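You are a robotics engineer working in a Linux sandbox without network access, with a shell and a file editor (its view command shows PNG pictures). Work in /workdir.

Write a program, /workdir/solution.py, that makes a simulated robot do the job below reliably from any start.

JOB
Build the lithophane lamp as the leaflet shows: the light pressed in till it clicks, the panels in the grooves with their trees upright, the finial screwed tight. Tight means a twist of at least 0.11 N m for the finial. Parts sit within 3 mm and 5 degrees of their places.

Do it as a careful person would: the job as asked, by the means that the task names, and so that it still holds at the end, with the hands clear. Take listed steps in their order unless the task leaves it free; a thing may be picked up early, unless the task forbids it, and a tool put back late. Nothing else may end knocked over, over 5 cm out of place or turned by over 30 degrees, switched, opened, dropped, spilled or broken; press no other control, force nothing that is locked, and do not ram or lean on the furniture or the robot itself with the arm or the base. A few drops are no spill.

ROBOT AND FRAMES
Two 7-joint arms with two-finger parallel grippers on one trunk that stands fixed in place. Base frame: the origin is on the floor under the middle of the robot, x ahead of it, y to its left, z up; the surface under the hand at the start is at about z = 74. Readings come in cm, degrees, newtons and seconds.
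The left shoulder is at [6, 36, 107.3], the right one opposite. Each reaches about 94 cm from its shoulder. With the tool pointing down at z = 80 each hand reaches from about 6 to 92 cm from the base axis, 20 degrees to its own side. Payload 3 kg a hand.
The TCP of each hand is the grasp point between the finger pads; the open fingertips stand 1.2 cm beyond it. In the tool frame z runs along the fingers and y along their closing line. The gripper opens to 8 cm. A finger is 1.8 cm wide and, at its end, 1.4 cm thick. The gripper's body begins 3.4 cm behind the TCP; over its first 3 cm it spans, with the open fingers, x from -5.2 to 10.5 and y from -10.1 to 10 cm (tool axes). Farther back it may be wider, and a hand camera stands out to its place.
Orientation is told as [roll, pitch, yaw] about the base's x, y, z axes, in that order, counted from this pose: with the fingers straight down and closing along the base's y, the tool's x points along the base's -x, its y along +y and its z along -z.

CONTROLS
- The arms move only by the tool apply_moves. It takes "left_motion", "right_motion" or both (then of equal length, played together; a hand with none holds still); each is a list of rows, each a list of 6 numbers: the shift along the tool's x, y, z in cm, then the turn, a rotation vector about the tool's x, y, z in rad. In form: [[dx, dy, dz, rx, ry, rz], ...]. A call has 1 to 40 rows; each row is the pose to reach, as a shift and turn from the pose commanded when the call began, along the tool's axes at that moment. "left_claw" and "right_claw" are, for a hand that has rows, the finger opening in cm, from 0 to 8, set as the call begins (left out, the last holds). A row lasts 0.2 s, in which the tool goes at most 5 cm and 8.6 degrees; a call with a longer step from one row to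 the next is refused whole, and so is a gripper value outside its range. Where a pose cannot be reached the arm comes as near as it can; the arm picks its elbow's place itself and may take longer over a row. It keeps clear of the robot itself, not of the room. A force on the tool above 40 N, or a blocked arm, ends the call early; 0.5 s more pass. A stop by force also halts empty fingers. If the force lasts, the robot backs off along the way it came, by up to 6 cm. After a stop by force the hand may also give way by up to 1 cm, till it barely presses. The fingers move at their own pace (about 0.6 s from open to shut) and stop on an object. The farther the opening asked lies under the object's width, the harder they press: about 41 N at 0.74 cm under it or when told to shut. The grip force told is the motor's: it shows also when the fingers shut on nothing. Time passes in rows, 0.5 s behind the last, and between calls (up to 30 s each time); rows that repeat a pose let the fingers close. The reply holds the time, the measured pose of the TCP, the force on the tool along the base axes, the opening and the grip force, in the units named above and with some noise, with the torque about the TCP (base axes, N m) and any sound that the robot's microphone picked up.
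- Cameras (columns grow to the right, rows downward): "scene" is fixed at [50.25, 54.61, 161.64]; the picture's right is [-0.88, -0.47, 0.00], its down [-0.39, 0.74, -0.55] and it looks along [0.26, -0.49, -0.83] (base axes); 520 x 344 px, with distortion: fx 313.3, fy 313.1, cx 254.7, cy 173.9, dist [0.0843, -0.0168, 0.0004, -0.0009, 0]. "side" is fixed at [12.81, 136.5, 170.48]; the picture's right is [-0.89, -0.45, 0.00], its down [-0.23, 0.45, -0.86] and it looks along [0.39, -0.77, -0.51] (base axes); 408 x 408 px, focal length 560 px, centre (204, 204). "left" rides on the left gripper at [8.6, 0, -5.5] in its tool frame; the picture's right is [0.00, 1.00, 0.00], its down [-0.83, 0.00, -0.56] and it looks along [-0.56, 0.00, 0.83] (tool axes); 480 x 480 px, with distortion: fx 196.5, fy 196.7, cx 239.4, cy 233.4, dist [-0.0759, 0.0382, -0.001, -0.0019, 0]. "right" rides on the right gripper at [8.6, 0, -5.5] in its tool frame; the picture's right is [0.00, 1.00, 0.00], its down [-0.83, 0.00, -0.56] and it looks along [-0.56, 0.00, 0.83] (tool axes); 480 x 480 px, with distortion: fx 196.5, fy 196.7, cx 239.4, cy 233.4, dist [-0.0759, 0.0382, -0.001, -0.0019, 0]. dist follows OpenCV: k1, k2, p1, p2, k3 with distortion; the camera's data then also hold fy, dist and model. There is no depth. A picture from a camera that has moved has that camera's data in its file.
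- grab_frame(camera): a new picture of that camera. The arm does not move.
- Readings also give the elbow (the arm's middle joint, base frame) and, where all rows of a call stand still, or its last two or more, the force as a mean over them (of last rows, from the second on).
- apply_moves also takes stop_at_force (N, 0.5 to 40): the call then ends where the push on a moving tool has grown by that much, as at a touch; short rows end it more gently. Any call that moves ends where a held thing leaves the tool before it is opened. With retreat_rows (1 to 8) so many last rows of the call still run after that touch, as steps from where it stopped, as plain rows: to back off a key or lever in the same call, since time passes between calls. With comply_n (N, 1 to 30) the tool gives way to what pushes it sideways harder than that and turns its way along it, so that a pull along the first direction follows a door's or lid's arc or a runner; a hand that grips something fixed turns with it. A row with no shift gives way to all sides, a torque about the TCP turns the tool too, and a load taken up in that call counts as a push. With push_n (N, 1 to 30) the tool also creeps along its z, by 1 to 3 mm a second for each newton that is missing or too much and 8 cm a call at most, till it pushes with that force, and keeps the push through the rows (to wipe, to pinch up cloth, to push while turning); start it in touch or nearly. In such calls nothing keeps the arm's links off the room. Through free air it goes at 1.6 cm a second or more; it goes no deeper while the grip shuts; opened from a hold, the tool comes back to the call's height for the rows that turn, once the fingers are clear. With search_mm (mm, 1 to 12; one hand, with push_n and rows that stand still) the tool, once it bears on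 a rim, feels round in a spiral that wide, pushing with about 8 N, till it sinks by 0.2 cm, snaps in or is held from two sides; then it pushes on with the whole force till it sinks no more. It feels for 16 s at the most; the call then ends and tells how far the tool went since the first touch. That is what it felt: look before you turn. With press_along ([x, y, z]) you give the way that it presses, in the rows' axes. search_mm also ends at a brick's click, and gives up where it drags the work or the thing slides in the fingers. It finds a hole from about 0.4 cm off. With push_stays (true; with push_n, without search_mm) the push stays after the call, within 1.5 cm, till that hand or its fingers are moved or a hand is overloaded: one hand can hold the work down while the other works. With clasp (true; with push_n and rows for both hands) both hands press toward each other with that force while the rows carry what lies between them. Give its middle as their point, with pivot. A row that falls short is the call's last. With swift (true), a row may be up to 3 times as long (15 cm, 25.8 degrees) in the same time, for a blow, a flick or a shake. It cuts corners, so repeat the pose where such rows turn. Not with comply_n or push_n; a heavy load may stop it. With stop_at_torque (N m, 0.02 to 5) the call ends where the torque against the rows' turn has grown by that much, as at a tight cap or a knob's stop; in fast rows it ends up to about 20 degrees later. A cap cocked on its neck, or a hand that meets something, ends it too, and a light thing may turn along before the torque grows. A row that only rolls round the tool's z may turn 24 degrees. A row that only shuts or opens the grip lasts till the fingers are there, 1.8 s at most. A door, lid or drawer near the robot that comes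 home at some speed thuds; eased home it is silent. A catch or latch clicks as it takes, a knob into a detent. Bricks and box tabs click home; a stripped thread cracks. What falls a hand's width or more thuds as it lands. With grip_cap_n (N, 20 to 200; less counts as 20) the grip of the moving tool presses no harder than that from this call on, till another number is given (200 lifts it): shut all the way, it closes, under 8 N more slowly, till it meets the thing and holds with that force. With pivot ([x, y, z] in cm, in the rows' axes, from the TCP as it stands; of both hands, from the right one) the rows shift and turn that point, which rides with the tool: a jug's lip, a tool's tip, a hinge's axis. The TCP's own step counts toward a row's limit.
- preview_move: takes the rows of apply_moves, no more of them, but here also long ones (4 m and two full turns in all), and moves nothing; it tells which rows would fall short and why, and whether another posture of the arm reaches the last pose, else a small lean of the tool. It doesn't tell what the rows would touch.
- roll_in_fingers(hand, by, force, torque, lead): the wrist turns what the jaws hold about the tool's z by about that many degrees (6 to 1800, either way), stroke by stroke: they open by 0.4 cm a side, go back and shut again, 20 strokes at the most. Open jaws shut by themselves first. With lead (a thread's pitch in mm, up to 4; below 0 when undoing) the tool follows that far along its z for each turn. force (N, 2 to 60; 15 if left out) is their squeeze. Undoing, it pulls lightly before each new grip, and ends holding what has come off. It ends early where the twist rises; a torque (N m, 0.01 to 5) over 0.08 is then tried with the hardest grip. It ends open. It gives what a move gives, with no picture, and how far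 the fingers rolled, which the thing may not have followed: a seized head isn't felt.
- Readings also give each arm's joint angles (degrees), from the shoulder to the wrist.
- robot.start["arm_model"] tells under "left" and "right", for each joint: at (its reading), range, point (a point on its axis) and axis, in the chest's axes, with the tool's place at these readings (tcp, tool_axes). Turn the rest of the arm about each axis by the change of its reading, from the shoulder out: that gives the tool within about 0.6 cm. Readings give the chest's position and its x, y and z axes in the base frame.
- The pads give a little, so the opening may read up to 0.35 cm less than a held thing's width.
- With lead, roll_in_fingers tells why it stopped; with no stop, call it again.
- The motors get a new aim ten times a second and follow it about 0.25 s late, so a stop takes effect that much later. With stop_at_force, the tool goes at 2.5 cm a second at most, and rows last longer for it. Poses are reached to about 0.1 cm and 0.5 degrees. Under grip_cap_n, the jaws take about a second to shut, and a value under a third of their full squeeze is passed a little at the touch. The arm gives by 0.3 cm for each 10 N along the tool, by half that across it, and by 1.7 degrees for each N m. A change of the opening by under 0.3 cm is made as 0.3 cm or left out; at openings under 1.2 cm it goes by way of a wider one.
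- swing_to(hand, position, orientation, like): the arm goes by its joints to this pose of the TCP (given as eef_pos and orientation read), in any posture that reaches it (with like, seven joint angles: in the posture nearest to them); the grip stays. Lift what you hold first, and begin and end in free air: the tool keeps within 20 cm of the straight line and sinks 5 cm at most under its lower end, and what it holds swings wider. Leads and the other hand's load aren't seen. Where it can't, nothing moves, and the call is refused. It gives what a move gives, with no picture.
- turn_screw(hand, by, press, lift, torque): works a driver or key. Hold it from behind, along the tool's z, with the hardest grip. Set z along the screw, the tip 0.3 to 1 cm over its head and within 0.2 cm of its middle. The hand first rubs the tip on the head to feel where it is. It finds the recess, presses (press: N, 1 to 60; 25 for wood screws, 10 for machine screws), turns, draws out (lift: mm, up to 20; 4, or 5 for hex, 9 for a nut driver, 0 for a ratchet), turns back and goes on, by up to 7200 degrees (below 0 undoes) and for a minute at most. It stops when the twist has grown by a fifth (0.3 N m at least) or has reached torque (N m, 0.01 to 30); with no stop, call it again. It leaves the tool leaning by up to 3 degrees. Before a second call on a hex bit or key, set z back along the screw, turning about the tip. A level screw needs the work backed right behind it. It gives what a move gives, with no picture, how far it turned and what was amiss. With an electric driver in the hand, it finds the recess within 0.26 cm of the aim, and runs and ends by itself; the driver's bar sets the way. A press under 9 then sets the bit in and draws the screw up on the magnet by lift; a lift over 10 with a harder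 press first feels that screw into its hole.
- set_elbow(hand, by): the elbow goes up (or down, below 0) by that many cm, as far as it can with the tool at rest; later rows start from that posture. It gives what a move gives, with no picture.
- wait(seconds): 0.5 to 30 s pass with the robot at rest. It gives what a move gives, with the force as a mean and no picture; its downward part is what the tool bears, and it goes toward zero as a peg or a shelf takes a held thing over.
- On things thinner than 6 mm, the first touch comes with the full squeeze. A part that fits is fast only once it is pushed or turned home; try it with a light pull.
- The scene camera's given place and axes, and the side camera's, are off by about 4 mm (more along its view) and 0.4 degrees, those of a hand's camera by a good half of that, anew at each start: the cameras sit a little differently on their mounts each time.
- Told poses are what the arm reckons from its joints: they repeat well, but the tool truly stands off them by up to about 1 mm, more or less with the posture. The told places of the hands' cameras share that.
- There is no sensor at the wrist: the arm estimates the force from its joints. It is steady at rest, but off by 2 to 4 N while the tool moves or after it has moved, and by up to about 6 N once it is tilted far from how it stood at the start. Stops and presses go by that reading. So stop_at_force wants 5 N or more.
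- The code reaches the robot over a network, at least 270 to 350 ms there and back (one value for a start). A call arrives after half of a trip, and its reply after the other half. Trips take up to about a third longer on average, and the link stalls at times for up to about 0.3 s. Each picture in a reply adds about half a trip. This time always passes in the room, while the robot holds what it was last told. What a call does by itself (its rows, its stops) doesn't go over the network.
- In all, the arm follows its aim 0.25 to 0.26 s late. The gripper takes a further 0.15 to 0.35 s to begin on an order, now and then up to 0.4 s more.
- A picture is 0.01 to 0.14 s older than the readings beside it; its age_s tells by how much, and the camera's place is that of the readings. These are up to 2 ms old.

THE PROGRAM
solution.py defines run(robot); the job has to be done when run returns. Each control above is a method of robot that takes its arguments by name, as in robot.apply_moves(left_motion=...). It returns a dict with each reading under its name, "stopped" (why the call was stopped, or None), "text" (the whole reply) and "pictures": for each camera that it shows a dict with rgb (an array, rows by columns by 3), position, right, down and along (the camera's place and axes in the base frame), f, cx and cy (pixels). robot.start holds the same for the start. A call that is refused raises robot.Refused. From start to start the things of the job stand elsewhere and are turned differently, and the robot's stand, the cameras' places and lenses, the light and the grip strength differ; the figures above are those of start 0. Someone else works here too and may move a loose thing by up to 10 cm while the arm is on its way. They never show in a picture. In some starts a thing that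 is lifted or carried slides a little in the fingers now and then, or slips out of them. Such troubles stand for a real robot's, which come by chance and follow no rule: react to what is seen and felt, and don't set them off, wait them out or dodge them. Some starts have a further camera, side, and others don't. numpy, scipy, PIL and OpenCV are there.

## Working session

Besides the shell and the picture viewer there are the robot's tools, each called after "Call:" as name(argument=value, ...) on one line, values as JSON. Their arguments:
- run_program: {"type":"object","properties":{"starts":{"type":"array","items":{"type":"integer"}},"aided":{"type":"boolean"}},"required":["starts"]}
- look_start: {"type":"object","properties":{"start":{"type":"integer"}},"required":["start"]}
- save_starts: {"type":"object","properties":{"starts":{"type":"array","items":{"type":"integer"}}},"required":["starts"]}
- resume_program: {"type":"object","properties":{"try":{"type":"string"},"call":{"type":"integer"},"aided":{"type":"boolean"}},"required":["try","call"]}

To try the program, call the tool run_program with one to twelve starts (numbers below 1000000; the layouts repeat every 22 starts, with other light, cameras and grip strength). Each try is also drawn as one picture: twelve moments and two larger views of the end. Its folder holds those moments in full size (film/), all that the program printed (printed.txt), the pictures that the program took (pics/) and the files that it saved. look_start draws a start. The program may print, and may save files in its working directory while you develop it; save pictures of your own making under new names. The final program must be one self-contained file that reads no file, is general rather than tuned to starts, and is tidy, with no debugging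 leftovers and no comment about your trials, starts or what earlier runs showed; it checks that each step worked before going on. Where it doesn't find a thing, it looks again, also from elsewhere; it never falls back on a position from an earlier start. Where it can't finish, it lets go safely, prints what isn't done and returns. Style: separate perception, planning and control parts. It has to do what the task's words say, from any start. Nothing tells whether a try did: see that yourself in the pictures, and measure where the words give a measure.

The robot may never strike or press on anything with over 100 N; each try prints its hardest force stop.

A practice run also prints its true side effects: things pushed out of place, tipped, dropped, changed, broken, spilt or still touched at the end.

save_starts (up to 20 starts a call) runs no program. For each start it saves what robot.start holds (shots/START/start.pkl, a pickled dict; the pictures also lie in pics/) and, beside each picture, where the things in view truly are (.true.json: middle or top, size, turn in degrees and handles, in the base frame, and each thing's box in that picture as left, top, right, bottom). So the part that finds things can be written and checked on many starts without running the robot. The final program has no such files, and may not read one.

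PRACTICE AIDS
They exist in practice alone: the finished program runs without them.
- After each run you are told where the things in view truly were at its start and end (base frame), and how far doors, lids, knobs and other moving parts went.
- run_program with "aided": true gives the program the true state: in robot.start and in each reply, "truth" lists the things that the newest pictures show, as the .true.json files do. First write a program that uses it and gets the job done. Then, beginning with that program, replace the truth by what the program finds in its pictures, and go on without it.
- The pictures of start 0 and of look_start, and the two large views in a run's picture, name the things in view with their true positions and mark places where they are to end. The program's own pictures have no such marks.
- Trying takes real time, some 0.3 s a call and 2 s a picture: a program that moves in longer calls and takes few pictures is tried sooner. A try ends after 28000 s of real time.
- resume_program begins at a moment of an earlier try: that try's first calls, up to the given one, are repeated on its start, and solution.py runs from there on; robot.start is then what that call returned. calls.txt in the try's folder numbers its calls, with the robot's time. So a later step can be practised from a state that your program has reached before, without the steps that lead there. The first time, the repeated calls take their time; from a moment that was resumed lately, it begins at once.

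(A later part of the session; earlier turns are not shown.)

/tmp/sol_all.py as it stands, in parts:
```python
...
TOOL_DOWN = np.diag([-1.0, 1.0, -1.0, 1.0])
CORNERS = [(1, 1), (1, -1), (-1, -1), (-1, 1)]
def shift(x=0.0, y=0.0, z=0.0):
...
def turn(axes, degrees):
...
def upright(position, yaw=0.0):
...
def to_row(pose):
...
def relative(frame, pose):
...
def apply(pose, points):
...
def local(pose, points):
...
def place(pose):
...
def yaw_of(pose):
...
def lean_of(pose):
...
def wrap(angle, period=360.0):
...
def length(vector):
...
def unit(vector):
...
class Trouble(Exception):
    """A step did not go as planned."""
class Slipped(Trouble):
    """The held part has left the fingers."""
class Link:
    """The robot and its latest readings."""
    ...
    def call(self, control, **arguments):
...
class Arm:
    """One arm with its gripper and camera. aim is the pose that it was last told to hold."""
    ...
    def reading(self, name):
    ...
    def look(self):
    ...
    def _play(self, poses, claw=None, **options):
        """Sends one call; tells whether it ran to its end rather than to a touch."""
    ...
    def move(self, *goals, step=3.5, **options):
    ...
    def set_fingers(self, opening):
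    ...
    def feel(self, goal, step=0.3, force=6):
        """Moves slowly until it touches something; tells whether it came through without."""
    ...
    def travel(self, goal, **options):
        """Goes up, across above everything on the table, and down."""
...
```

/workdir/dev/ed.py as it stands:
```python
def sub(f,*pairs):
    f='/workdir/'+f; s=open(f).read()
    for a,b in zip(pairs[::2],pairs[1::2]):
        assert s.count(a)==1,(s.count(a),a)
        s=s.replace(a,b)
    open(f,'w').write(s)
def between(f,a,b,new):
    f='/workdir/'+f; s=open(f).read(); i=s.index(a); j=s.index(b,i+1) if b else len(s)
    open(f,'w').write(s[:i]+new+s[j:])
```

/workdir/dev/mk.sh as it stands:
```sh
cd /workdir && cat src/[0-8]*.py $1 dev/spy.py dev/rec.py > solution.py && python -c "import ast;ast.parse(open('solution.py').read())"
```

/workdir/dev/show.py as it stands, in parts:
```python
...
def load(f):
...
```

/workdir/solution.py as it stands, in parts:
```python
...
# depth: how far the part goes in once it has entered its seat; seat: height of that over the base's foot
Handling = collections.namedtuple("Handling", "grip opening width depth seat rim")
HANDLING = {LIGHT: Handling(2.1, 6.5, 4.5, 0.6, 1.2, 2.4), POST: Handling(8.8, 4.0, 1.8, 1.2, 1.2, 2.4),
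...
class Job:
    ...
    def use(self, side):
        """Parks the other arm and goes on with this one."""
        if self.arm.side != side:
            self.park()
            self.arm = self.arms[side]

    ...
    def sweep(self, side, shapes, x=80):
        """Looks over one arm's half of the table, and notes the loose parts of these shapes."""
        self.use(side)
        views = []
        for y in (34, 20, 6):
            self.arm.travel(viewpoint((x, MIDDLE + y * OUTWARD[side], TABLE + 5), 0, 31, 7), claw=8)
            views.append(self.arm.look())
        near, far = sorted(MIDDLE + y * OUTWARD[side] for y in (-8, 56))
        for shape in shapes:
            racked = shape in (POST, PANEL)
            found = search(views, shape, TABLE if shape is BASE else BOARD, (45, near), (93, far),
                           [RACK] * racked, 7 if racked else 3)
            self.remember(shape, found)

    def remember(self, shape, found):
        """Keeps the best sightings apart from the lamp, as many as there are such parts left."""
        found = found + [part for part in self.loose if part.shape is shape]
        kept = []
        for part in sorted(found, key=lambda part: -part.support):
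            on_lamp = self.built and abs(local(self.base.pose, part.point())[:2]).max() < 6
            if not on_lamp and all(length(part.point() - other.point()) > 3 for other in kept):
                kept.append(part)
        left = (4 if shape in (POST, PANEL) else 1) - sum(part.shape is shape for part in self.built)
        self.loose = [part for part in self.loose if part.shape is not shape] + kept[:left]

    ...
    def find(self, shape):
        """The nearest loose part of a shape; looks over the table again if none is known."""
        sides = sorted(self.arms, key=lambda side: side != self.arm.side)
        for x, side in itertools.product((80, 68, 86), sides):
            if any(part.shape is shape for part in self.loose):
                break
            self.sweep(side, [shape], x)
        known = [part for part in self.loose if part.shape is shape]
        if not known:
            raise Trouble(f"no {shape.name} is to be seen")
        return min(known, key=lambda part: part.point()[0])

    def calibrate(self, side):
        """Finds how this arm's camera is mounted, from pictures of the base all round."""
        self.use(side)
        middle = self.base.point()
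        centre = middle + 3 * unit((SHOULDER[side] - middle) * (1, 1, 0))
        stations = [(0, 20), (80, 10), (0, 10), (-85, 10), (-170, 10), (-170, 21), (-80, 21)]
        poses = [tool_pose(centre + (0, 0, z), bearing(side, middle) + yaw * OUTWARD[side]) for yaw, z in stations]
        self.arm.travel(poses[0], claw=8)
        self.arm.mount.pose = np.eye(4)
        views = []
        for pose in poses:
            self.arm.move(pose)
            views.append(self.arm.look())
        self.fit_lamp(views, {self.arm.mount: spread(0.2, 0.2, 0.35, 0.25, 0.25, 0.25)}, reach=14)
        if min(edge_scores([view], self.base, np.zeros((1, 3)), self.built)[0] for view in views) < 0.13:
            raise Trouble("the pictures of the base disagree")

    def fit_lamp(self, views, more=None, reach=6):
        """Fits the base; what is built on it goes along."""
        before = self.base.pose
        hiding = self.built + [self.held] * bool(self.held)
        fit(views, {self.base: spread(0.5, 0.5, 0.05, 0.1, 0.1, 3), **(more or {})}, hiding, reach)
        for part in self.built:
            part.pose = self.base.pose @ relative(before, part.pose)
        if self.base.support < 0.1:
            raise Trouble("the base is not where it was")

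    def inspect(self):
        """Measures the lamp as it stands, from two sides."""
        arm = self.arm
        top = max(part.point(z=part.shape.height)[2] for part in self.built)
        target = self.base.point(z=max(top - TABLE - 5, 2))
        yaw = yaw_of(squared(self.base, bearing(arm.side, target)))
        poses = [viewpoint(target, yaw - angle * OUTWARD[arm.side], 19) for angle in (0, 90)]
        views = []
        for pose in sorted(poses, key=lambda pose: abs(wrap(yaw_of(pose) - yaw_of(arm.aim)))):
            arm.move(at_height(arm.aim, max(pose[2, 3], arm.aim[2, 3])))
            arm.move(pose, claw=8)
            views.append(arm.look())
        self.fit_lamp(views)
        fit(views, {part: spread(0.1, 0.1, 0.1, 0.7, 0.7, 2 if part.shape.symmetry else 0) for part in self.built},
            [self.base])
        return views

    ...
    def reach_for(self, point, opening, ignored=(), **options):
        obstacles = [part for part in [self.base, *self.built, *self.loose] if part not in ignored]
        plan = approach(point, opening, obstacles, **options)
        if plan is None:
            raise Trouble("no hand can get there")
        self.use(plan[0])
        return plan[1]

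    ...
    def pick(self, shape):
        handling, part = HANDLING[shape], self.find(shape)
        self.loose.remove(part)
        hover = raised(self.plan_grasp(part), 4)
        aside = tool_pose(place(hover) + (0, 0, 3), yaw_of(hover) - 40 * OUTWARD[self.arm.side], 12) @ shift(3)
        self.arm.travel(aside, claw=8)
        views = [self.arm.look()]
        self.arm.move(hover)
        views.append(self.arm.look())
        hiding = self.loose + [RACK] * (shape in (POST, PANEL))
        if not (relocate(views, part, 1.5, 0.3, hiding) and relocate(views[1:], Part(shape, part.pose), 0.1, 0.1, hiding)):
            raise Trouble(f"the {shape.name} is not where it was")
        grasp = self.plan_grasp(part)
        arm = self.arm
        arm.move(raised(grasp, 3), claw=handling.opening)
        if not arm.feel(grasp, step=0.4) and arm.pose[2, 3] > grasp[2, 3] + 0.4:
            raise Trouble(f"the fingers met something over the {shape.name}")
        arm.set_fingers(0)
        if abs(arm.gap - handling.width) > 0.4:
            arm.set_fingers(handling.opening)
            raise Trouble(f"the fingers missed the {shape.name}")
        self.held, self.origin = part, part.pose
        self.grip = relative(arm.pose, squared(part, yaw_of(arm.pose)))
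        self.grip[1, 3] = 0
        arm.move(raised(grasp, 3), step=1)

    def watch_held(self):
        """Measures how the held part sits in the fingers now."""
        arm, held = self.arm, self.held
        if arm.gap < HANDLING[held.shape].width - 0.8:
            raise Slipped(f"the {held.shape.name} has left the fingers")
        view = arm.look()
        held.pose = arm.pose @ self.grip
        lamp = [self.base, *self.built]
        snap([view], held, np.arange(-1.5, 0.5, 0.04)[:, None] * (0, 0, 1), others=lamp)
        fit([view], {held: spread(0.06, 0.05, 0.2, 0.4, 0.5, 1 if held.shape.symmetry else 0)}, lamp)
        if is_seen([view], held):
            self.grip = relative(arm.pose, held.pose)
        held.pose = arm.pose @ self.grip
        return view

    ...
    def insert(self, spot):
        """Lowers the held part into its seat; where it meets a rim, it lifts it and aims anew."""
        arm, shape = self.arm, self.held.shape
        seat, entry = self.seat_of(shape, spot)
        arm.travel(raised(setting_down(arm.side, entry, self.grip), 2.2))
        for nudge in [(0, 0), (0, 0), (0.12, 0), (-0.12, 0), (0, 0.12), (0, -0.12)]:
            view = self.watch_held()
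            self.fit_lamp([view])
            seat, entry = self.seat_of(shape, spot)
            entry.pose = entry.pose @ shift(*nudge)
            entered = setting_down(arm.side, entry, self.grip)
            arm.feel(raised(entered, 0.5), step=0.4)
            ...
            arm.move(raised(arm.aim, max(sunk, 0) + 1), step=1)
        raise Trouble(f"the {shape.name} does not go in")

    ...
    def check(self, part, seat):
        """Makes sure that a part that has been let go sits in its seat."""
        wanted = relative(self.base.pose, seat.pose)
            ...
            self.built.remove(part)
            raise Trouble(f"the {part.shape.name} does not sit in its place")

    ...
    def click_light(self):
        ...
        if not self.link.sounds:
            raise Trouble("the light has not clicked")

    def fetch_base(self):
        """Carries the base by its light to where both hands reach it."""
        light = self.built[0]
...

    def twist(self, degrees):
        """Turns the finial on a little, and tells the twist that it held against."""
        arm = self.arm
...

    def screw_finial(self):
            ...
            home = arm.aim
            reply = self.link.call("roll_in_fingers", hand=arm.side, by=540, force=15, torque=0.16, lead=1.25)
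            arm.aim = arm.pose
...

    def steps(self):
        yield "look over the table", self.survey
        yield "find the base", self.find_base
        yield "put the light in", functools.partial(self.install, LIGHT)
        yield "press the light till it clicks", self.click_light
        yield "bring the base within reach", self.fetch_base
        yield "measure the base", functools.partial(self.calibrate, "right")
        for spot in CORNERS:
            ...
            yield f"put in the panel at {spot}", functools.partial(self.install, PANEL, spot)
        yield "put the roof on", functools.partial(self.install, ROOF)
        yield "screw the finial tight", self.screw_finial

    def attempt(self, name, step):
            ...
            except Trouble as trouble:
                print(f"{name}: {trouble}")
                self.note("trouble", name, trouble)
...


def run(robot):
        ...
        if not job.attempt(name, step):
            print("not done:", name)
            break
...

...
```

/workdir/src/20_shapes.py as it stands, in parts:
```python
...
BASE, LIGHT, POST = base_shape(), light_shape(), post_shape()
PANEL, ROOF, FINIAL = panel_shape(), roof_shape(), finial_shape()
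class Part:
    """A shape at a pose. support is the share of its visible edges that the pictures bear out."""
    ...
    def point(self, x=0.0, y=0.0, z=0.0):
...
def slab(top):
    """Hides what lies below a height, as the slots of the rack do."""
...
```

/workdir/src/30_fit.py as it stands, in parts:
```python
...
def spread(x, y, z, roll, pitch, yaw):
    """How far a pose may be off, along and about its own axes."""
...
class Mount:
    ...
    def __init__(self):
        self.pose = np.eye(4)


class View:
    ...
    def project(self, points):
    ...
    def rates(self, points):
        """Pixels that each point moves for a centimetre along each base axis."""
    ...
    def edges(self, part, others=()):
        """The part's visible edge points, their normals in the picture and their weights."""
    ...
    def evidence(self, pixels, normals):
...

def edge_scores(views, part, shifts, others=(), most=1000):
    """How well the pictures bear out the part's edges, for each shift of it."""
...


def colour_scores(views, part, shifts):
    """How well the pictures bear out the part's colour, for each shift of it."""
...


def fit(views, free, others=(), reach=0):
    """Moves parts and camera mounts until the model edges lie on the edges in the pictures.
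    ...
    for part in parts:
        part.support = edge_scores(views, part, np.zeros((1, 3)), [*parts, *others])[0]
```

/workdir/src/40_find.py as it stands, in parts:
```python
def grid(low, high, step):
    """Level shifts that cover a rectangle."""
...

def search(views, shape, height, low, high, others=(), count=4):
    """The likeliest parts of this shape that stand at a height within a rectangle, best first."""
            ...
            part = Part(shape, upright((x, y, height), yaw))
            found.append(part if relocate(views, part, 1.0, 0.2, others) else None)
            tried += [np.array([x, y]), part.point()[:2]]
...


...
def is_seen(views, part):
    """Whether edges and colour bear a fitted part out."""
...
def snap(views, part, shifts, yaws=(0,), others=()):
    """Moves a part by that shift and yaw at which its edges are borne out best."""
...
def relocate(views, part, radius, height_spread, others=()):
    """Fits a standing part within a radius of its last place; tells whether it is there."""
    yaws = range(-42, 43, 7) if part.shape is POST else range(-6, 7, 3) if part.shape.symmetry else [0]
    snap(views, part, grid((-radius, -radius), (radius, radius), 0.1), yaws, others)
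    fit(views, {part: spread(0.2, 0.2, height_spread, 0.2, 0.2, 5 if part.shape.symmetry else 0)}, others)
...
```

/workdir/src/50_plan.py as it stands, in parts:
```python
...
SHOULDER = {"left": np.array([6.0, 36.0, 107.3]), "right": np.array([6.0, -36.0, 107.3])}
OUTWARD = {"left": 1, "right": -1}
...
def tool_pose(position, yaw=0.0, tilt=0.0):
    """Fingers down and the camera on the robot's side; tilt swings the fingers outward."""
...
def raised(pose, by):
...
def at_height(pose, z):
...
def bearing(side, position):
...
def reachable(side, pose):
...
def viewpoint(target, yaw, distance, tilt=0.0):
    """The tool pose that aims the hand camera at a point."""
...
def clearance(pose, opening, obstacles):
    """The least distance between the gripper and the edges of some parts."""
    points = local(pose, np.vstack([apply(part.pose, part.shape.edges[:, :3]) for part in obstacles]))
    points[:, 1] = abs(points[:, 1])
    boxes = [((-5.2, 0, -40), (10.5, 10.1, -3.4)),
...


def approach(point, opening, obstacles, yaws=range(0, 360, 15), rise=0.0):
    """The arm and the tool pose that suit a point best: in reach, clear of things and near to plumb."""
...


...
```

```bash
cd /workdir && python - <<'EOF'
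import sys; sys.path.insert(0,'/workdir/dev')
from ed import *
between('src/30_fit.py','def edge_scores','def colour_scores','''def edge_scores(views, part, shifts=np.zeros((1, 3)), others=(), most=1000):
    """How well the pictures bear out the part's edges, for each shift of it.

    Where the shifts are all plumb, only the edges that cross that way count.
    """
    total, weight = np.zeros(len(shifts)), 10.0
    for view in views:
        points, normals, weights = view.edges(part, others)
        if shifts[:, 2].any():
            weights = weights * np.sum(unit(view.rates(points)[:, 2]) * normals, axis=1) ** 2
        stride = len(points) // most + 1
        pixels = view.project(points[::stride] + shifts[:, None])
        total += view.evidence(pixels, normals[::stride]) @ weights[::stride] * stride
        weight += weights[::stride].sum() * stride
    return total / weight


''')
sub('src/30_fit.py','edge_scores(views, part, np.zeros((1, 3)), [*parts, *others])','edge_scores(views, part, others=[*parts, *others])','def colour_scores(views, part, shifts)','def colour_scores(views, part, shifts=np.zeros((1, 3)))')
sub('src/40_find.py','relocate(views, part, 1.0, 0.2, others)','relocate(views, part, 1.0, 0.02, others)','def search(','''def heights(low, high):
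    return np.arange(low, high, 0.04)[:, None] * (0, 0, 1)


def search(''','grid((-radius, -radius), (radius, radius), 0.1)','square(radius, 0.1)','def heights(','''def square(radius, step):
    return grid((-radius, -radius), (radius, radius), step)


def heights(''')
between('src/50_plan.py','def approach(',None,'''def best_pose(options, opening, obstacles):
    """Of some (side, tool pose), the one that is clear of things, near to plumb and easy to reach."""
    rated = []
    for side, pose in options:
        room = min(clearance(pose, opening, obstacles), 1.5)
        off_line = abs(wrap(yaw_of(pose) - bearing(side, place(pose)) + 10 * OUTWARD[side]))
        cost = lean_of(pose @ TOOL_DOWN) / 10 + off_line / 90 + length(place(pose) - SHOULDER[side]) / 10
        if room > 0.05:
            rated.append((cost - 3 * room, side, pose))
    return min(rated, key=lambda option: option[0])[1:] if rated else None


def approaches(frame, yaws, top):
    """For each arm and yaw, the least tilted tool pose at a frame that can be lifted to a height."""
    for side, yaw in itertools.product(SHOULDER, yaws):
        for tilt in range(0, 37, 4):
            pose = frame @ tool_pose((0, 0, 0), yaw, tilt)
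            if reachable(side, pose) and reachable(side, at_height(pose, top)):
                yield side, pose
                break


def symmetric_yaws(shape):
    return range(0, 360, shape.symmetry or 15)


def squared(part, pose):
    """The same pose of a symmetric part, told so that its y axis lies nearest to that of another pose."""
    change = yaw_of(relative(part.pose, pose))
    if part.shape.symmetry:
        change -= wrap(change, part.shape.symmetry)
    return part.pose @ turn("z", change)


''')
sub('src/50_plan.py','''    points = local(pose, np.vstack([apply(part.pose, part.shape.edges[:, :3]) for part in obstacles]))
''','''    points = local(pose, np.vstack([(0, 0, 0), *(apply(part.pose, part.shape.edges[:, :3]) for part in obstacles)]))
''')
EOF
cat > src/70_job.py <<'EOF'
# --------------------------------------------------------------------------------------
# The job
# --------------------------------------------------------------------------------------

TABLE = 74.0
BOARD = TABLE + 0.6
TRAVEL_HEIGHT = TABLE + 22.5
MIDDLE = 4.0
RACK = slab(TABLE + 2.4)
POST_PITCH = 4.05
SIDES = [(1, 0), (0, 1), (0, -1), (-1, 0)]
TIGHT = 0.16

# grip: height of the TCP over the part's foot; opening and width: of the fingers before and on it;
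# depth: how far the part goes in once it has entered its seat; seat: height of that over the base's foot
Handling = collections.namedtuple("Handling", "grip opening width seat depth enough rim")
HANDLING = {LIGHT: Handling(2.0, 6.5, 4.5, 1.2, 0.6, -0.3, 2.4),
            POST: Handling(8.8, 4.0, 1.8, 1.2, 1.2, 0.7, 2.4),
            PANEL: Handling(7.5, 8.0, 7.1, 2.4, 8.8, 3.5, 11.2),
            ROOF: Handling(3.7, 5.0, 2.6, 10.5, 0.7, 0.4, 11.2),
            FINIAL: Handling(1.45, 4.5, 2.45, 14.3, 0.9, -0.2, 14.3)}


class Job:
    def __init__(self, robot):
        self.link = Link(robot)
        self.arms = {side: Arm(self.link, side) for side in SHOULDER}
        self.arm = self.arms["left"]
        self.base = None
        self.built = []
        self.loose = []
        self.held = self.grip = self.origin = None
        self.measured_by = None

    @property
    def lamp(self):
        return [self.base, *self.built] if self.base else []

    # ---- moving about ----

    def use(self, side):
        """Parks the other arm and goes on with this one."""
        if self.arm.side != side:
            self.park()
            self.arm = self.arms[side]

    def park(self):
        self.arm.travel(tool_pose((50, MIDDLE + 35 * OUTWARD[self.arm.side], TABLE + 28)))

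    def choose(self, options, opening, ignored=()):
        """Takes the best of some (side, tool pose), and that arm."""
        choice = best_pose(options, opening, [part for part in self.lamp + self.loose if part not in ignored])
        if choice is None:
            raise Trouble("no hand can get there")
        self.use(choice[0])
        return choice[1]

    def look_from(self, pose, travel=False):
        while clearance(pose, 8, self.lamp + self.loose) < 1.5:
            pose = raised(pose, 1)
        if travel:
            self.arm.travel(pose, claw=8)
        else:
            top = max(pose[2, 3], self.arm.aim[2, 3])
            self.arm.move(at_height(self.arm.aim, top))
            self.arm.move(at_height(pose, top), pose, claw=8)
        return self.arm.look()

    # ---- finding the loose parts ----

    def sweep(self, side, shapes, x=80):
        """Looks over one arm's half of the table, and notes the loose parts of these shapes."""
        self.use(side)
        views = [self.look_from(viewpoint((x, MIDDLE + y * OUTWARD[side], TABLE + 5), 0, 31, 7), travel=True)
                 for y in (34, 20, 6)]
        near, far = sorted(MIDDLE + y * OUTWARD[side] for y in (-8, 56))
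        for shape in shapes:
            racked = shape in (POST, PANEL)
            self.remember(shape, search(views, shape, TABLE if shape is BASE else BOARD, (45, near), (93, far),
                                        [RACK] * racked, 7 if racked else 3))

    def remember(self, shape, found):
        """Keeps the best sightings apart from the lamp, as many as there are such parts left."""
        found = found + [part for part in self.loose if part.shape is shape]
        kept = []
        for part in sorted(found, key=lambda part: -part.support):
            on_lamp = self.built and shape is not BASE and abs(local(self.base.pose, part.point())[:2]).max() < 6
            if not on_lamp and all(length(part.point() - other.point()) > 3 for other in kept):
                kept.append(part)
        left = (4 if shape in (POST, PANEL) else 1) - sum(part.shape is shape for part in self.built)
        self.loose = [part for part in self.loose if part.shape is not shape] + kept[:left]

    def find(self, shape):
        """Takes the nearest loose part of a shape off the list; looks over the table again if there is none."""
        sides = sorted(self.arms, key=lambda side: side != self.arm.side)
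        for x, side in itertools.product((80, 66), sides):
            if not any(part.shape is shape for part in self.loose):
                self.sweep(side, [shape], x)
        known = [part for part in self.loose if part.shape is shape]
        if not known:
            raise Trouble(f"no {shape.name} is to be seen")
        part = min(known, key=lambda part: part.point()[0])
        self.loose.remove(part)
        return part

    # ---- measuring the lamp ----

    def move_lamp(self, pose):
        for part in self.built:
            part.pose = pose @ relative(self.base.pose, part.pose)
        self.base.pose = pose

    def fit_lamp(self, views, radius=0.5, mounts=()):
        """Fits the base, and with it any camera mounts; what is built on it goes along."""
        base = Part(BASE, self.base.pose)
        hiding = self.built + [self.held] * bool(self.held)
        snap(views[:2], base, square(radius, 0.1), np.arange(-8 * radius, 8 * radius + 1, 2), hiding)
        free = {mount: spread(0.2, 0.2, 0.35, 0.25, 0.25, 0.25) for mount in mounts}
        fit(views, {base: spread(0.5, 0.5, 0.05, 0.1, 0.1, 3), **free}, hiding, 14 if mounts else 0)
        if base.support < 0.1:
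            raise Trouble("the base is not where it was")
        self.move_lamp(base.pose)

    def calibrate(self, side):
        """Finds how this arm's camera is mounted, from pictures of the base all round."""
        self.use(side)
        middle = self.base.point()
        centre = middle + 3 * unit((SHOULDER[side] - middle) * (1, 1, 0))
        stations = [(0, 20), (0, 10), (80, 10), (-85, 10), (-170, 10), (-170, 21), (-80, 21)]
        poses = [tool_pose(centre + (0, 0, z), bearing(side, middle) + yaw * OUTWARD[side]) for yaw, z in stations]
        self.arm.mount.pose = np.eye(4)
        views = [self.look_from(pose, travel=pose is poses[0]) for pose in poses]
        self.fit_lamp(views, 1.0, [self.arm.mount])
        if min(edge_scores([view], self.base, others=self.built)[0] for view in views) < 0.13:
            raise Trouble("the pictures of the base disagree")
        self.arm.mount.known = True
        self.measured_by = self.arm

    def inspect(self):
        """Measures the lamp as it stands, from two sides."""
        side = self.arm.side
        roofed = any(part.shape is ROOF for part in self.built)
        height = 9 if roofed else 6 if len(self.built) > 1 else 2
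        yaw = yaw_of(squared(self.base, turn("z", bearing(side, self.base.point()) / 2)))
        poses = [viewpoint(self.base.point(z=height), yaw - angle * OUTWARD[side], 19 + 5 * roofed, 15 * roofed)
                 for angle in (0, 90)]
        poses.sort(key=lambda pose: abs(wrap(yaw_of(pose) - yaw_of(self.arm.aim))))
        views = [self.look_from(pose, travel=length(place(pose) - place(self.arm.aim)) > 20) for pose in poses]
        self.fit_lamp(views, 1.5)
        fit(views, {part: spread(0.1, 0.1, 0.1, 0.7, 0.7, 2 if part.shape.symmetry else 0) for part in self.built},
            [self.base])
        self.measured_by = self.arm
        return views

    def seat_of(self, shape, spot):
        """Where a part belongs."""
        x, y = spot
        return self.base.pose @ upright((x * POST_PITCH, y * POST_PITCH, HANDLING[shape].seat), 90 * (y != 0))

    def entry_of(self, shape, spot):
        """Where a part enters its seat, going by the parts that guide it as they stand."""
        entry = raised(self.seat_of(shape, spot), HANDLING[shape].depth)
        kind, count = {PANEL: (POST, 2), ROOF: (POST, 4), FINIAL: (ROOF, 1)}.get(shape, (None, 0))
        tops = sorted((part.point(z=kind.height) for part in self.built if part.shape is kind),
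                      key=lambda top: length(top - place(entry)))
        if tops:
            entry[:2, 3] = np.mean(tops[:count], axis=0)[:2]
        return entry

    # ---- handling a part ----

    def plan_grasp(self, part):
        handling = HANDLING[part.shape]
        options = approaches(part.pose @ shift(z=handling.grip), symmetric_yaws(part.shape), TRAVEL_HEIGHT)
        return self.choose(options, handling.opening)

    def pick(self, shape):
        handling, part = HANDLING[shape], self.find(shape)
        hover = raised(self.plan_grasp(part), 4)
        swing = upright(place(hover), -40 * OUTWARD[self.arm.side]) @ shift(*-place(hover))
        views = [self.look_from(raised(swing @ hover @ shift(4), 3), travel=True), self.look_from(hover)]
        hiding = self.loose + [RACK] * (shape in (POST, PANEL))
        if not relocate(views, part, 1.5, 0.3, hiding) or edge_scores(views[1:], part, others=hiding)[0] < 0.15:
            self.sweep(self.arm.side, [shape])
            raise Trouble(f"the {shape.name} is not where it was")
        grasp = self.plan_grasp(part)
        arm = self.arm
        if length(to_row(relative(arm.aim, raised(grasp, 4))) * (1, 1, 0, 5, 5, 5)) > 2.5:
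            arm.travel(raised(grasp, 4))
        self.loose.append(part)
        arm.move(raised(grasp, 3), claw=handling.opening)
        if not arm.feel(grasp, step=0.4) and arm.pose[2, 3] > grasp[2, 3] + 0.4:
            raise Trouble(f"the fingers met something over the {shape.name}")
        arm.set_fingers(0)
        if abs(arm.gap - handling.width) > 0.4:
            arm.set_fingers(handling.opening)
            raise Trouble(f"the fingers missed the {shape.name}")
        self.loose.remove(part)
        self.held, self.origin = part, squared(part, arm.pose)
        self.grip = relative(arm.pose, self.origin)
        self.grip[1, 3] = 0
        arm.move(raised(grasp, 3), step=1)
        arm.move(at_height(grasp, TRAVEL_HEIGHT), step=2)

    def watch_held(self):
        """Measures how the held part sits in the fingers now."""
        arm, held = self.arm, self.held
        if arm.gap < HANDLING[held.shape].width - 0.6:
            raise Slipped(f"the {held.shape.name} has left the fingers")
        views = [arm.look()]
        held.pose = arm.pose @ self.grip
        snap(views, held, heights(-1.5, 0.5), others=self.lamp)
        fit(views, {held: spread(0.06, 0.05, 0.2, 0.4, 0.5, 1 if held.shape.symmetry else 0)}, self.lamp)
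        if is_seen(views, held):
            self.grip = relative(arm.pose, held.pose)
        held.pose = arm.pose @ self.grip
        return views

    def carrying(self, pose):
        """The tool pose that puts the held part at a pose."""
        return pose @ np.linalg.inv(self.grip)

    def sink(self, entered):
        """How far the tool may go down from the pose at which the held part enters its seat."""
        handling = HANDLING[self.held.shape]
        lowest = self.base.point(z=handling.rim)[2] + 1.35 + 0.9 * abs(entered[2, 0])
        return min(handling.depth - 0.05, entered[2, 3] - lowest)

    def insert(self, spot):
        """Lowers the held part into its seat; where it meets a rim, it lifts it and aims anew."""
        arm, shape = self.arm, self.held.shape
        ways = [self.carrying(self.entry_of(shape, spot) @ turn("z", yaw)) for yaw in symmetric_yaws(shape)]
        lowest = self.choose([(arm.side, raised(pose, -self.sink(pose))) for pose in ways if reachable(arm.side, pose)],
                             0, self.lamp if shape in (LIGHT, FINIAL) else ())
        facing = lowest @ self.grip
        arm.travel(at_height(lowest, ways[0][2, 3] + 2.2))
        for nudge in [(0, 0), (0, 0), (0.12, 0), (-0.12, 0), (0, 0.12), (0, -0.12)]:
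            self.fit_lamp(self.watch_held())
            entry = Part(shape, self.entry_of(shape, spot) @ shift(*nudge))
            entered = self.carrying(squared(entry, facing))
            arm.feel(raised(entered, 0.5), step=0.4)
            self.note("aim", entry)
            sink = self.sink(entered)
            if arm.feel(raised(entered, -min(sink, 1.5)), step=0.15) and sink > 1.5:
                arm.feel(raised(entered, -sink), step=0.4)
            self.watch_held()
            sunk = entry.point()[2] - self.held.point()[2]
            self.note("sunk", sunk)
            if sunk > HANDLING[shape].enough:
                return
            arm.move(raised(arm.aim, max(sunk, 0) + 1), step=1)
        raise Trouble(f"the {shape.name} does not go in")

    def note(self, *a):
        pass

    def release(self):
        part, self.held = self.held, None
        self.arm.set_fingers(HANDLING[part.shape].opening)
        return part

    def check(self, part, spot):
        """Makes sure that a part that has been let go sits in its seat."""
        part.pose = raised(self.entry_of(part.shape, spot), -HANDLING[part.shape].depth)
        self.built.append(part)
        views = self.inspect()
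        error = length(part.point() - place(self.seat_of(part.shape, spot)))
        self.note("check", part, error)
        if not is_seen(views, part) or error > 0.4:
            self.built.remove(part)
            raise Trouble(f"the {part.shape.name} does not sit in its place")

    # ---- the steps ----

    def survey(self):
        for side in ("right", "left"):
            self.sweep(side, (BASE, LIGHT, POST, PANEL, ROOF, FINIAL))

    def find_base(self):
        self.base = self.find(BASE)
        self.calibrate(min(SHOULDER, key=lambda side: length(SHOULDER[side] - self.base.point())))

    def install(self, shape, spot=(0, 0)):
        if not self.held:
            self.pick(shape)
        self.insert(spot)
        self.check(self.release(), spot)

    def over_light(self, height, opening):
        frame = upright(self.built[0].point(z=height))
        pose = self.choose(approaches(frame, symmetric_yaws(LIGHT), TABLE + 8), opening, self.lamp)
        self.arm.move(at_height(pose, self.arm.aim[2, 3]), raised(pose, 2), claw=opening)
        self.arm.set_fingers(opening)
        return pose

    def click_light(self):
        touch = self.over_light(LIGHT.height + 1.2, 0)
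        self.arm.feel(raised(touch, 0.2))
        self.link.sounds = ""
        self.arm.feel(raised(touch, -1.4), step=0.085, force=28)
        self.arm.move(raised(touch, 2), step=1)
        self.note("click", self.link.sounds)
        if not self.link.sounds:
            raise Trouble("the light has not clicked")

    def fetch_base(self):
        """Carries the base by its light to where both hands reach it."""
        grasp = self.over_light(2.4, 6)
        arm = self.arm
        arm.feel(at_height(grasp, self.base.point(z=BASE.height)[2] + 1.25 + 0.9 * abs(grasp[2, 0])), step=0.2)
        arm.set_fingers(0)
        start = arm.pose
        grip = relative(start, squared(self.base, np.eye(4)))
        spot = max((np.array([56, MIDDLE + y, TABLE]) for y in (0, -6, 6)),
                   key=lambda spot: min([15] + [length(part.point() - spot) for part in self.loose]))
        goal = upright(spot) @ np.linalg.inv(grip)
        try:
            arm.move(raised(start, 1.5), step=0.5)
            arm.move(shift(-10) @ raised(start, 1.5), raised(goal, 1.5), step=1.5)
            arm.feel(goal, step=0.2)
        finally:
            self.move_lamp(upright((*place(arm.pose @ grip)[:2], TABLE), yaw_of(arm.pose @ grip)))
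            arm.set_fingers(6)
            self.inspect()

    def calibrate_rest(self):
        for side, arm in self.arms.items():
            if not arm.mount.known:
                self.calibrate(side)

    def twist(self, degrees):
        """Turns the finial on a little, and tells the twist that it held against."""
        arm = self.arm
        arm.set_fingers(0)
        arm._play([arm.aim @ turn("z", angle) for angle in np.linspace(0, degrees, 12)])
        self.link.call("wait", seconds=1)
        loaded = arm.reading("torque")[2]
        arm.set_fingers(4)
        self.link.call("wait", seconds=1)
        return abs(loaded - arm.reading("torque")[2])

    def screw_finial(self):
        if not self.held:
            self.pick(FINIAL)
        self.insert((0, 0))
        arm, finial = self.arm, self.held
        self.held = None
        for _ in range(10):
            home = arm.aim
            reply = self.link.call("roll_in_fingers", hand=arm.side, by=540, force=15, torque=TIGHT, lead=1.25)
            arm.aim = arm.pose
            views = [arm.look()]
            snap(views, finial, heights(-0.6, 0.2))
            fit(views, {finial: spread(0.05, 0.05, 0.2, 1, 1, 0)}, self.built)
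            self.note("roll", reply["stopped"])
            arm.move(tool_pose(finial.point(z=1.5), yaw_of(home)))
            if "rose" in reply["text"]:
                break
        for degrees in (6, 10, 15):
            held = self.twist(degrees)
            self.note("twist", held)
            if held > 0.14:
                break
        self.check(finial, (0, 0))

    def steps(self):
        yield "look over the table", self.survey
        yield "find the base", self.find_base
        yield "put the light in", functools.partial(self.install, LIGHT)
        yield "press the light till it clicks", self.click_light
        yield "bring the base within reach", self.fetch_base
        yield "measure the base", self.calibrate_rest
        for number, spot in enumerate(CORNERS, 1):
            yield f"put in post {number}", functools.partial(self.install, POST, spot)
        for number, spot in enumerate(SIDES, 1):
            yield f"put in panel {number}", functools.partial(self.install, PANEL, spot)
        yield "put the roof on", functools.partial(self.install, ROOF)
        yield "screw the finial tight", self.screw_finial

    def attempt(self, name, step):
        for _ in range(4):
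            try:
                step()
                return True
            except Trouble as trouble:
                print(f"{name}: {trouble}")
                self.note("trouble", name, trouble)
                if isinstance(trouble, Slipped) and self.held:
                    self.loose.append(Part(self.held.shape, self.origin))
                    self.held = None
        return False


def run(robot):
    job = Job(robot)
    for name, step in job.steps():
        if not job.attempt(name, step):
            print("not done:", name)
            break
    job.park()
EOF
python - <<'EOF'
import sys; sys.path.insert(0,'/workdir/dev')
from ed import *
sub('src/30_fit.py','''        self.pose = np.eye(4)
''','''        self.pose, self.known = np.eye(4), False
''')
EOF
cat > dev/summ.py <<'EOF'
import sys,re,pickle,numpy as np
# one short summary for each run folder
for d in sys.argv[1:]:
    L=open(d+'/spy.txt').read().split('\n')
    g=lambda k:[l.split('## '+k)[1].split() for l in L if '## '+k in l]
    print(d[5:],'sunk',' '.join('%.1f'%float(x[0]) for x in g('sunk')),'| chk',' '.join('%.2f'%float(x[-1]) for x in g('check')).replace('0.','.'),'| twist',*[x[0] for x in g('twist')],'| rolls',len(g('roll')),'| touch',sum('as was asked' in l for l in L),'reach',sum('REACH' in l for l in L),'thud',sum('thud' in l for l in L))
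    for l in L:
        if '## trouble' in l: print('     ',l[:150])
    log=pickle.load(open(d+'/log.pkl','rb')); T=[o['truth'] for n,k,o in log if isinstance(o,dict) and o.get('truth')]
    if T:
        T=T[-1]; b=[t for t in T if t['name']=='lamp base']
        if b:
            b=b[0]; a=np.radians(b['yaw']); R=np.array([[np.cos(a),np.sin(a)],[-np.sin(a),np.cos(a)]]); o={}
            for t in T:
                z={'grooved post':80.2,'picture panel':80.4,'lamp roof':86.85,'finial':89.87,'puck light':76.2}.get(t['name'])
                if z:
                    q=R@(np.array(t['centre'])-b['centre'])[:2]; e=np.linalg.norm([*(q-np.round(q/4.05).clip(-1,1)*4.05),t['centre'][2]-z])
                    o.setdefault(t['name'].split()[-1],[]).append((e,abs((t['yaw']-b['yaw']+45)%90-45) if z in(80.2,80.4,86.85) else 0,t['tilt']))
            print('      true:',*['%s%d %.2f/%d/%d'%(k,len(v),*np.max(v,0)) for k,v in o.items()])
EOF
sh dev/mk.sh
```

```text
(no output)
```

Call:
run_program(starts=[1,5,6,14], aided=true)

```text
start 1: the program ran to its end; ended at 1185 s after 467 calls; force stops 0; side effects: none; picture: runs/018_start1/film.png
truly, at the start (base frame, cm): lamp base middle [79.8, 11.3, 75.2], turned -72.0 degrees; grooved post middle [75.0, -16.4, 79.6], turned -94.0 degrees; picture panel middle [73.3, -5.8, 78.6], turned -94.0 degrees; grooved post middle [83.4, -17.0, 79.6], turned -94.0 degrees; picture panel middle [77.7, -6.1, 78.6], turned -94.0 degrees; grooved post middle [74.5, -24.4, 79.6], turned -94.0 degrees; picture panel middle [82.1, -6.4, 78.6], turned -94.0 degrees; grooved post middle [82.9, -25.0, 79.6], turned -94.0 degrees; picture panel middle [86.5, -6.7, 78.6], turned -94.0 degrees; lamp roof middle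 [78.4, 42.9, 76.9], turned -84.0 degrees; puck light middle [84.4, 28.4, 75.6], turned -84.0 degrees; finial middle [75.5, 27.5, 76.1], turned -84.0 degrees; lamp panel board middle [79.4, -14.7, 75.2], turned -94.0 degrees; lamp roof board middle [79.0, 36.9, 74.3], turned -84.0 degrees; orange t-shirt middle [81.1, -47.2, 77.6], its own corners (two of the hem, then the upper outer ends) [[81.5, -55.1, 74.5], [80.7, -47.9, 74.5], [90.9, -42.3, 74.5], [73.4, -52.7, 74.5]], the middle of its top edge [83.3, -38.8, 74.9], 21% lying open; laundry bin middle [82.0, -47.5, 78.2], turned 0.0 degrees
truly, at the end (base frame, cm): lamp base middle [55.9, 3.8, 75.2], turned -92.0 degrees; grooved post middle [59.7, -0.3, 80.2], turned -93.0 degrees; picture panel middle [59.9, 3.7, 80.4], turned -92.0 degrees; grooved post middle [52.0, 8.0, 80.2], turned -3.0 degrees; picture panel middle [56.0, 7.8, 80.4], turned -2.0 degrees; grooved post middle [60.0, 7.7, 80.2], turned -3.0 degrees; picture panel middle [55.7, -0.1, 80.4], turned -3.0 degrees; grooved post middle [51.7, 0.0, 80.2], turned -2.0 degrees; picture panel middle [51.9, 4.0, 80.4], turned -93.0 degrees; lamp roof middle [55.9, 3.9, 86.8], turned -93.0 degrees; puck light middle [55.9, 3.8, 76.2], turned -130.0 degrees; finial middle [54.5, -13.5, 75.3], turned 162.0 degrees; lamp roof board middle [79.0, 36.9, 74.3], turned -84.0 degrees; orange t-shirt middle [81.1, -47.2, 77.6], its own corners (two of the hem, then the upper outer ends) [[81.5, -55.1, 74.5], [80.7, -47.9, 74.5], [90.9, -42.3, 74.5], [73.4, -52.7, 74.5]], the middle of its top edge [83.3, -38.8, 74.9], 21% lying open; lamp panel board middle [79.4, -14.8, 75.2], turned -94.0 degrees; laundry bin middle [82.0, -47.5, 78.2], turned 0.0 degrees
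screw the finial tight: the finial does not sit in its place
screw the finial tight: the finial is not where it was
screw the finial tight: the finial is not where it was
screw the finial tight: the finial is not where it was
not done: screw the finial tight

start 5: the program ran to its end; ended at 190 s after 79 calls; force stops 0; side effects: none; picture: runs/018_start5/film.png
truly, at the start (base frame, cm): lamp base middle [78.0, 6.9, 75.2], turned -93.0 degrees; grooved post middle [76.5, -19.6, 79.6], turned -83.0 degrees; picture panel middle [72.8, -9.4, 78.6], turned -83.0 degrees; grooved post middle [84.9, -18.5, 79.6], turned -83.0 degrees; picture panel middle [77.2, -8.9, 78.6], turned -83.0 degrees; grooved post middle [77.5, -27.5, 79.6], turned -83.0 degrees; picture panel middle [81.5, -8.3, 78.6], turned -83.0 degrees; grooved post middle [85.9, -26.4, 79.6], turned -83.0 degrees; picture panel middle [85.9, -7.8, 78.6], turned -83.0 degrees; lamp roof middle [75.8, 41.6, 76.9], turned -76.0 degrees; puck light middle [83.8, 28.1, 75.6], turned -76.0 degrees; finial middle [75.0, 26.0, 76.1], turned -76.0 degrees; lamp roof board middle [77.2, 35.8, 74.3], turned -76.0 degrees; lamp panel board middle [80.4, -17.0, 75.2], turned -83.0 degrees; orange t-shirt middle [81.1, -47.2, 77.6], its own corners (two of the hem, then the upper outer ends) [[81.5, -55.1, 74.5], [80.7, -47.9, 74.5], [90.9, -42.3, 74.5], [73.4, -52.7, 74.5]], the middle of its top edge [83.3, -38.8, 74.9], 21% lying open; laundry bin middle [82.0, -47.5, 78.2], turned 0.0 degrees
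truly, at the end (base frame, cm): lamp base middle [78.0, 6.9, 75.2], turned -93.0 degrees; grooved post middle [76.5, -19.6, 79.6], turned -83.0 degrees; picture panel middle [72.8, -9.4, 78.6], turned -83.0 degrees; grooved post middle [84.9, -18.5, 79.6], turned -83.0 degrees; picture panel middle [77.2, -8.9, 78.6], turned -83.0 degrees; grooved post middle [77.5, -27.5, 79.6], turned -83.0 degrees; picture panel middle [81.5, -8.3, 78.6], turned -83.0 degrees; grooved post middle [85.9, -26.4, 79.6], turned -83.0 degrees; picture panel middle [85.9, -7.8, 78.6], turned -83.0 degrees; lamp roof middle [75.8, 41.6, 76.9], turned -76.0 degrees; puck light middle [78.0, 7.0, 76.3], turned -110.0 degrees; finial middle [75.0, 26.0, 76.1], turned -76.0 degrees; lamp roof board middle [77.2, 35.8, 74.3], turned -76.0 degrees; orange t-shirt middle [81.1, -47.2, 77.6], its own corners (two of the hem, then the upper outer ends) [[81.5, -55.1, 74.5], [80.7, -47.9, 74.5], [90.9, -42.3, 74.5], [73.4, -52.7, 74.5]], the middle of its top edge [83.3, -38.8, 74.9], 21% lying open; lamp panel board middle [80.4, -17.0, 75.2], turned -83.0 degrees; laundry bin middle [82.0, -47.5, 78.2], turned 0.0 degrees
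press the light till it clicks: the light has not clicked
press the light till it clicks: the light has not clicked
press the light till it clicks: the light has not clicked
press the light till it clicks: the light has not clicked
not done: press the light till it clicks

start 6: the program ran to its end; ended at 906 s after 379 calls; force stops 0; side effects: none; picture: runs/018_start6/film.png
truly, at the start (base frame, cm): lamp base middle [80.5, 12.5, 75.2], turned -64.0 degrees; grooved post middle [75.7, -19.5, 79.6], turned -90.0 degrees; picture panel middle [73.3, -9.0, 78.6], turned -90.0 degrees; grooved post middle [84.1, -19.5, 79.6], turned -90.0 degrees; picture panel middle [77.7, -9.0, 78.6], turned -90.0 degrees; grooved post middle [75.6, -27.5, 79.6], turned -90.0 degrees; picture panel middle [82.1, -9.0, 78.6], turned -90.0 degrees; grooved post middle [84.0, -27.5, 79.6], turned -90.0 degrees; picture panel middle [86.5, -9.1, 78.6], turned -90.0 degrees; lamp roof middle [81.4, 43.5, 76.9], turned -88.0 degrees; puck light middle [86.3, 28.7, 75.6], turned -88.0 degrees; finial middle [77.3, 28.4, 76.1], turned -88.0 degrees; lamp panel board middle [79.9, -17.5, 75.2], turned -90.0 degrees; orange t-shirt middle [81.1, -47.2, 77.6], its own corners (two of the hem, then the upper outer ends) [[81.5, -55.1, 74.5], [80.7, -47.9, 74.5], [90.9, -42.3, 74.5], [73.4, -52.7, 74.5]], the middle of its top edge [83.3, -38.8, 74.9], 21% lying open; laundry bin middle [82.0, -47.5, 78.2], turned 0.0 degrees; lamp roof board middle [81.5, 37.5, 74.3], turned -88.0 degrees
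truly, at the end (base frame, cm): lamp base middle [55.9, 4.1, 75.2], turned -90.0 degrees; grooved post middle [59.9, 0.1, 80.2], turned -91.0 degrees; picture panel middle [59.9, 4.1, 80.4], turned -91.0 degrees; grooved post middle [51.9, 8.2, 80.2], turned -91.0 degrees; picture panel middle [55.9, 8.1, 80.4], turned -1.0 degrees; grooved post middle [59.9, 8.1, 80.2], turned -1.0 degrees; picture panel middle [55.8, 0.1, 80.4], turned -1.0 degrees; grooved post middle [51.9, 0.1, 80.2], turned -1.0 degrees; picture panel middle [51.9, 4.2, 80.4], turned -90.0 degrees; lamp roof middle [55.9, 4.1, 86.8], turned -91.0 degrees; puck light middle [55.9, 4.1, 76.2], turned -148.0 degrees; finial middle [55.9, 4.1, 89.9], turned -124.0 degrees; lamp roof board middle [81.5, 37.5, 74.3], turned -88.0 degrees; orange t-shirt middle [81.1, -47.2, 77.6], its own corners (two of the hem, then the upper outer ends) [[81.5, -55.1, 74.5], [80.7, -47.9, 74.5], [90.9, -42.3, 74.5], [73.4, -52.7, 74.5]], the middle of its top edge [83.3, -38.8, 74.9], 21% lying open; lamp panel board middle [79.9, -17.5, 75.2], turned -90.0 degrees; laundry bin middle [82.0, -47.5, 78.2], turned 0.0 degrees
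put in post 4: the post does not go in

start 14: the program ran to its end; ended at 905 s after 357 calls; force stops 0; side effects: none; picture: runs/018_start14/film.png
truly, at the start (base frame, cm): lamp base middle [79.5, 13.0, 75.2], turned -89.0 degrees; grooved post middle [73.6, -18.7, 79.6], turned -100.0 degrees; picture panel middle [73.1, -7.9, 78.6], turned -100.0 degrees; grooved post middle [81.8, -20.1, 79.6], turned -100.0 degrees; picture panel middle [77.4, -8.7, 78.6], turned -100.0 degrees; grooved post middle [72.1, -26.5, 79.6], turned -100.0 degrees; picture panel middle [81.7, -9.5, 78.6], turned -100.0 degrees; grooved post middle [80.4, -28.0, 79.6], turned -100.0 degrees; picture panel middle [86.0, -10.2, 78.6], turned -100.0 degrees; lamp roof middle [83.0, 43.4, 76.9], turned -90.0 degrees; puck light middle [87.5, 28.4, 75.6], turned -90.0 degrees; finial middle [78.5, 28.4, 76.1], turned -90.0 degrees; lamp panel board middle [78.0, -17.4, 75.2], turned -100.0 degrees; lamp roof board middle [83.0, 37.4, 74.3], turned -90.0 degrees; orange t-shirt middle [81.1, -47.2, 77.6], its own corners (two of the hem, then the upper outer ends) [[81.6, -55.1, 74.5], [80.7, -47.9, 74.5], [90.9, -42.2, 74.5], [73.4, -52.6, 74.5]], the middle of its top edge [83.4, -38.8, 74.9], 21% lying open
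truly, at the end (base frame, cm): lamp base middle [56.0, 4.0, 75.2], turned -90.0 degrees; grooved post middle [60.0, 0.0, 80.2], turned -91.0 degrees; picture panel middle [60.0, 3.9, 80.4], turned -91.0 degrees; grooved post middle [52.0, 8.0, 80.2], turned -1.0 degrees; picture panel middle [56.0, 8.0, 80.4], turned 0.0 degrees; grooved post middle [60.0, 8.0, 80.2], turned -1.0 degrees; picture panel middle [56.0, 0.0, 80.4], turned -1.0 degrees; grooved post middle [52.0, 0.0, 80.2], turned -1.0 degrees; picture panel middle [52.0, 4.0, 80.4], turned -91.0 degrees; lamp roof middle [56.0, 4.0, 86.8], turned -91.0 degrees; puck light middle [56.0, 4.0, 76.2], turned -105.0 degrees; finial middle [56.0, 4.0, 89.9], turned -152.0 degrees; lamp panel board middle [78.0, -17.4, 75.2], turned -100.0 degrees; orange t-shirt middle [81.1, -47.2, 77.6], its own corners (two of the hem, then the upper outer ends) [[81.6, -55.1, 74.5], [80.7, -47.9, 74.5], [90.9, -42.2, 74.5], [73.4, -52.6, 74.5]], the middle of its top edge [83.4, -38.8, 74.9], 21% lying open; lamp roof board middle [83.0, 37.4, 74.3], turned -90.0 degrees; laundry bin middle [82.0, -47.5, 78.2], turned 0.0 degrees
```

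```bash
cd /workdir; python dev/summ.py runs/018_*
```

```text
018_start1 sunk -0.0 1.1 1.1 1.1 1.1 6.0 6.0 5.9 5.7 0.6 -0.1 | chk .14 .05 .04 .06 .10 .05 .03 .10 .03 .05 .03 | twist 0.14 0.38 | rolls 10 | touch 3 reach 0 thud 1
      366 985.8 ## trouble screw the finial tight the finial does not sit in its place
      404 1061.1 ## trouble screw the finial tight the finial is not where it was
      435 1120.3 ## trouble screw the finial tight the finial is not where it was
      466 1180.7 ## trouble screw the finial tight the finial is not where it was
      true: post4 0.14/1/0 panel4 0.16/1/0 roof1 0.11/1/0 light1 0.00/0/0 finial1 19.74/0/90
018_start14 sunk -0.1 1.1 1.1 0.8 0.3 0.8 6.0 6.0 5.9 -0.2 5.7 0.5 -0.2 | chk .15 .04 .06 .04 .06 .08 .04 .09 .10 .16 .19 | twist 0.21 | rolls 5 | touch 3 reach 0 thud 0
      true: post4 0.07/1/0 panel4 0.11/1/0 roof1 0.05/1/0 light1 0.00/0/0 finial1 0.03/0/0
018_start5 sunk 0.1 | chk .15 | twist | rolls 0 | touch 0 reach 0 thud 0
      62 145.1 ## trouble press the light till it clicks the light has not clicked
      67 158.1 ## trouble press the light till it clicks the light has not clicked
      72 170.6 ## trouble press the light till it clicks the light has not clicked
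      77 183.5 ## trouble press the light till it clicks the light has not clicked
      true: post4 30.36/10/0 panel4 12.63/10/0 roof1 32.07/17/0 light1 0.14/0/0 finial1 20.26/0/0
018_start6 sunk -0.2 1.1 1.1 1.1 0.6 0.6 0.5 0.5 0.5 0.5 1.1 6.5 6.1 6.0 5.8 0.5 -0.0 | chk .15 .06 .08 .06 .07 .02 .11 .13 .06 .09 .11 | twist 0.16 | rolls 5 | touch 9 reach 0 thud 0
      205 418.9 ## trouble put in post 4 the post does not go in
      true: post4 0.07/1/0 panel4 0.11/1/0 roof1 0.05/1/0 light1 0.00/0/0 finial1 0.03/0/0
```

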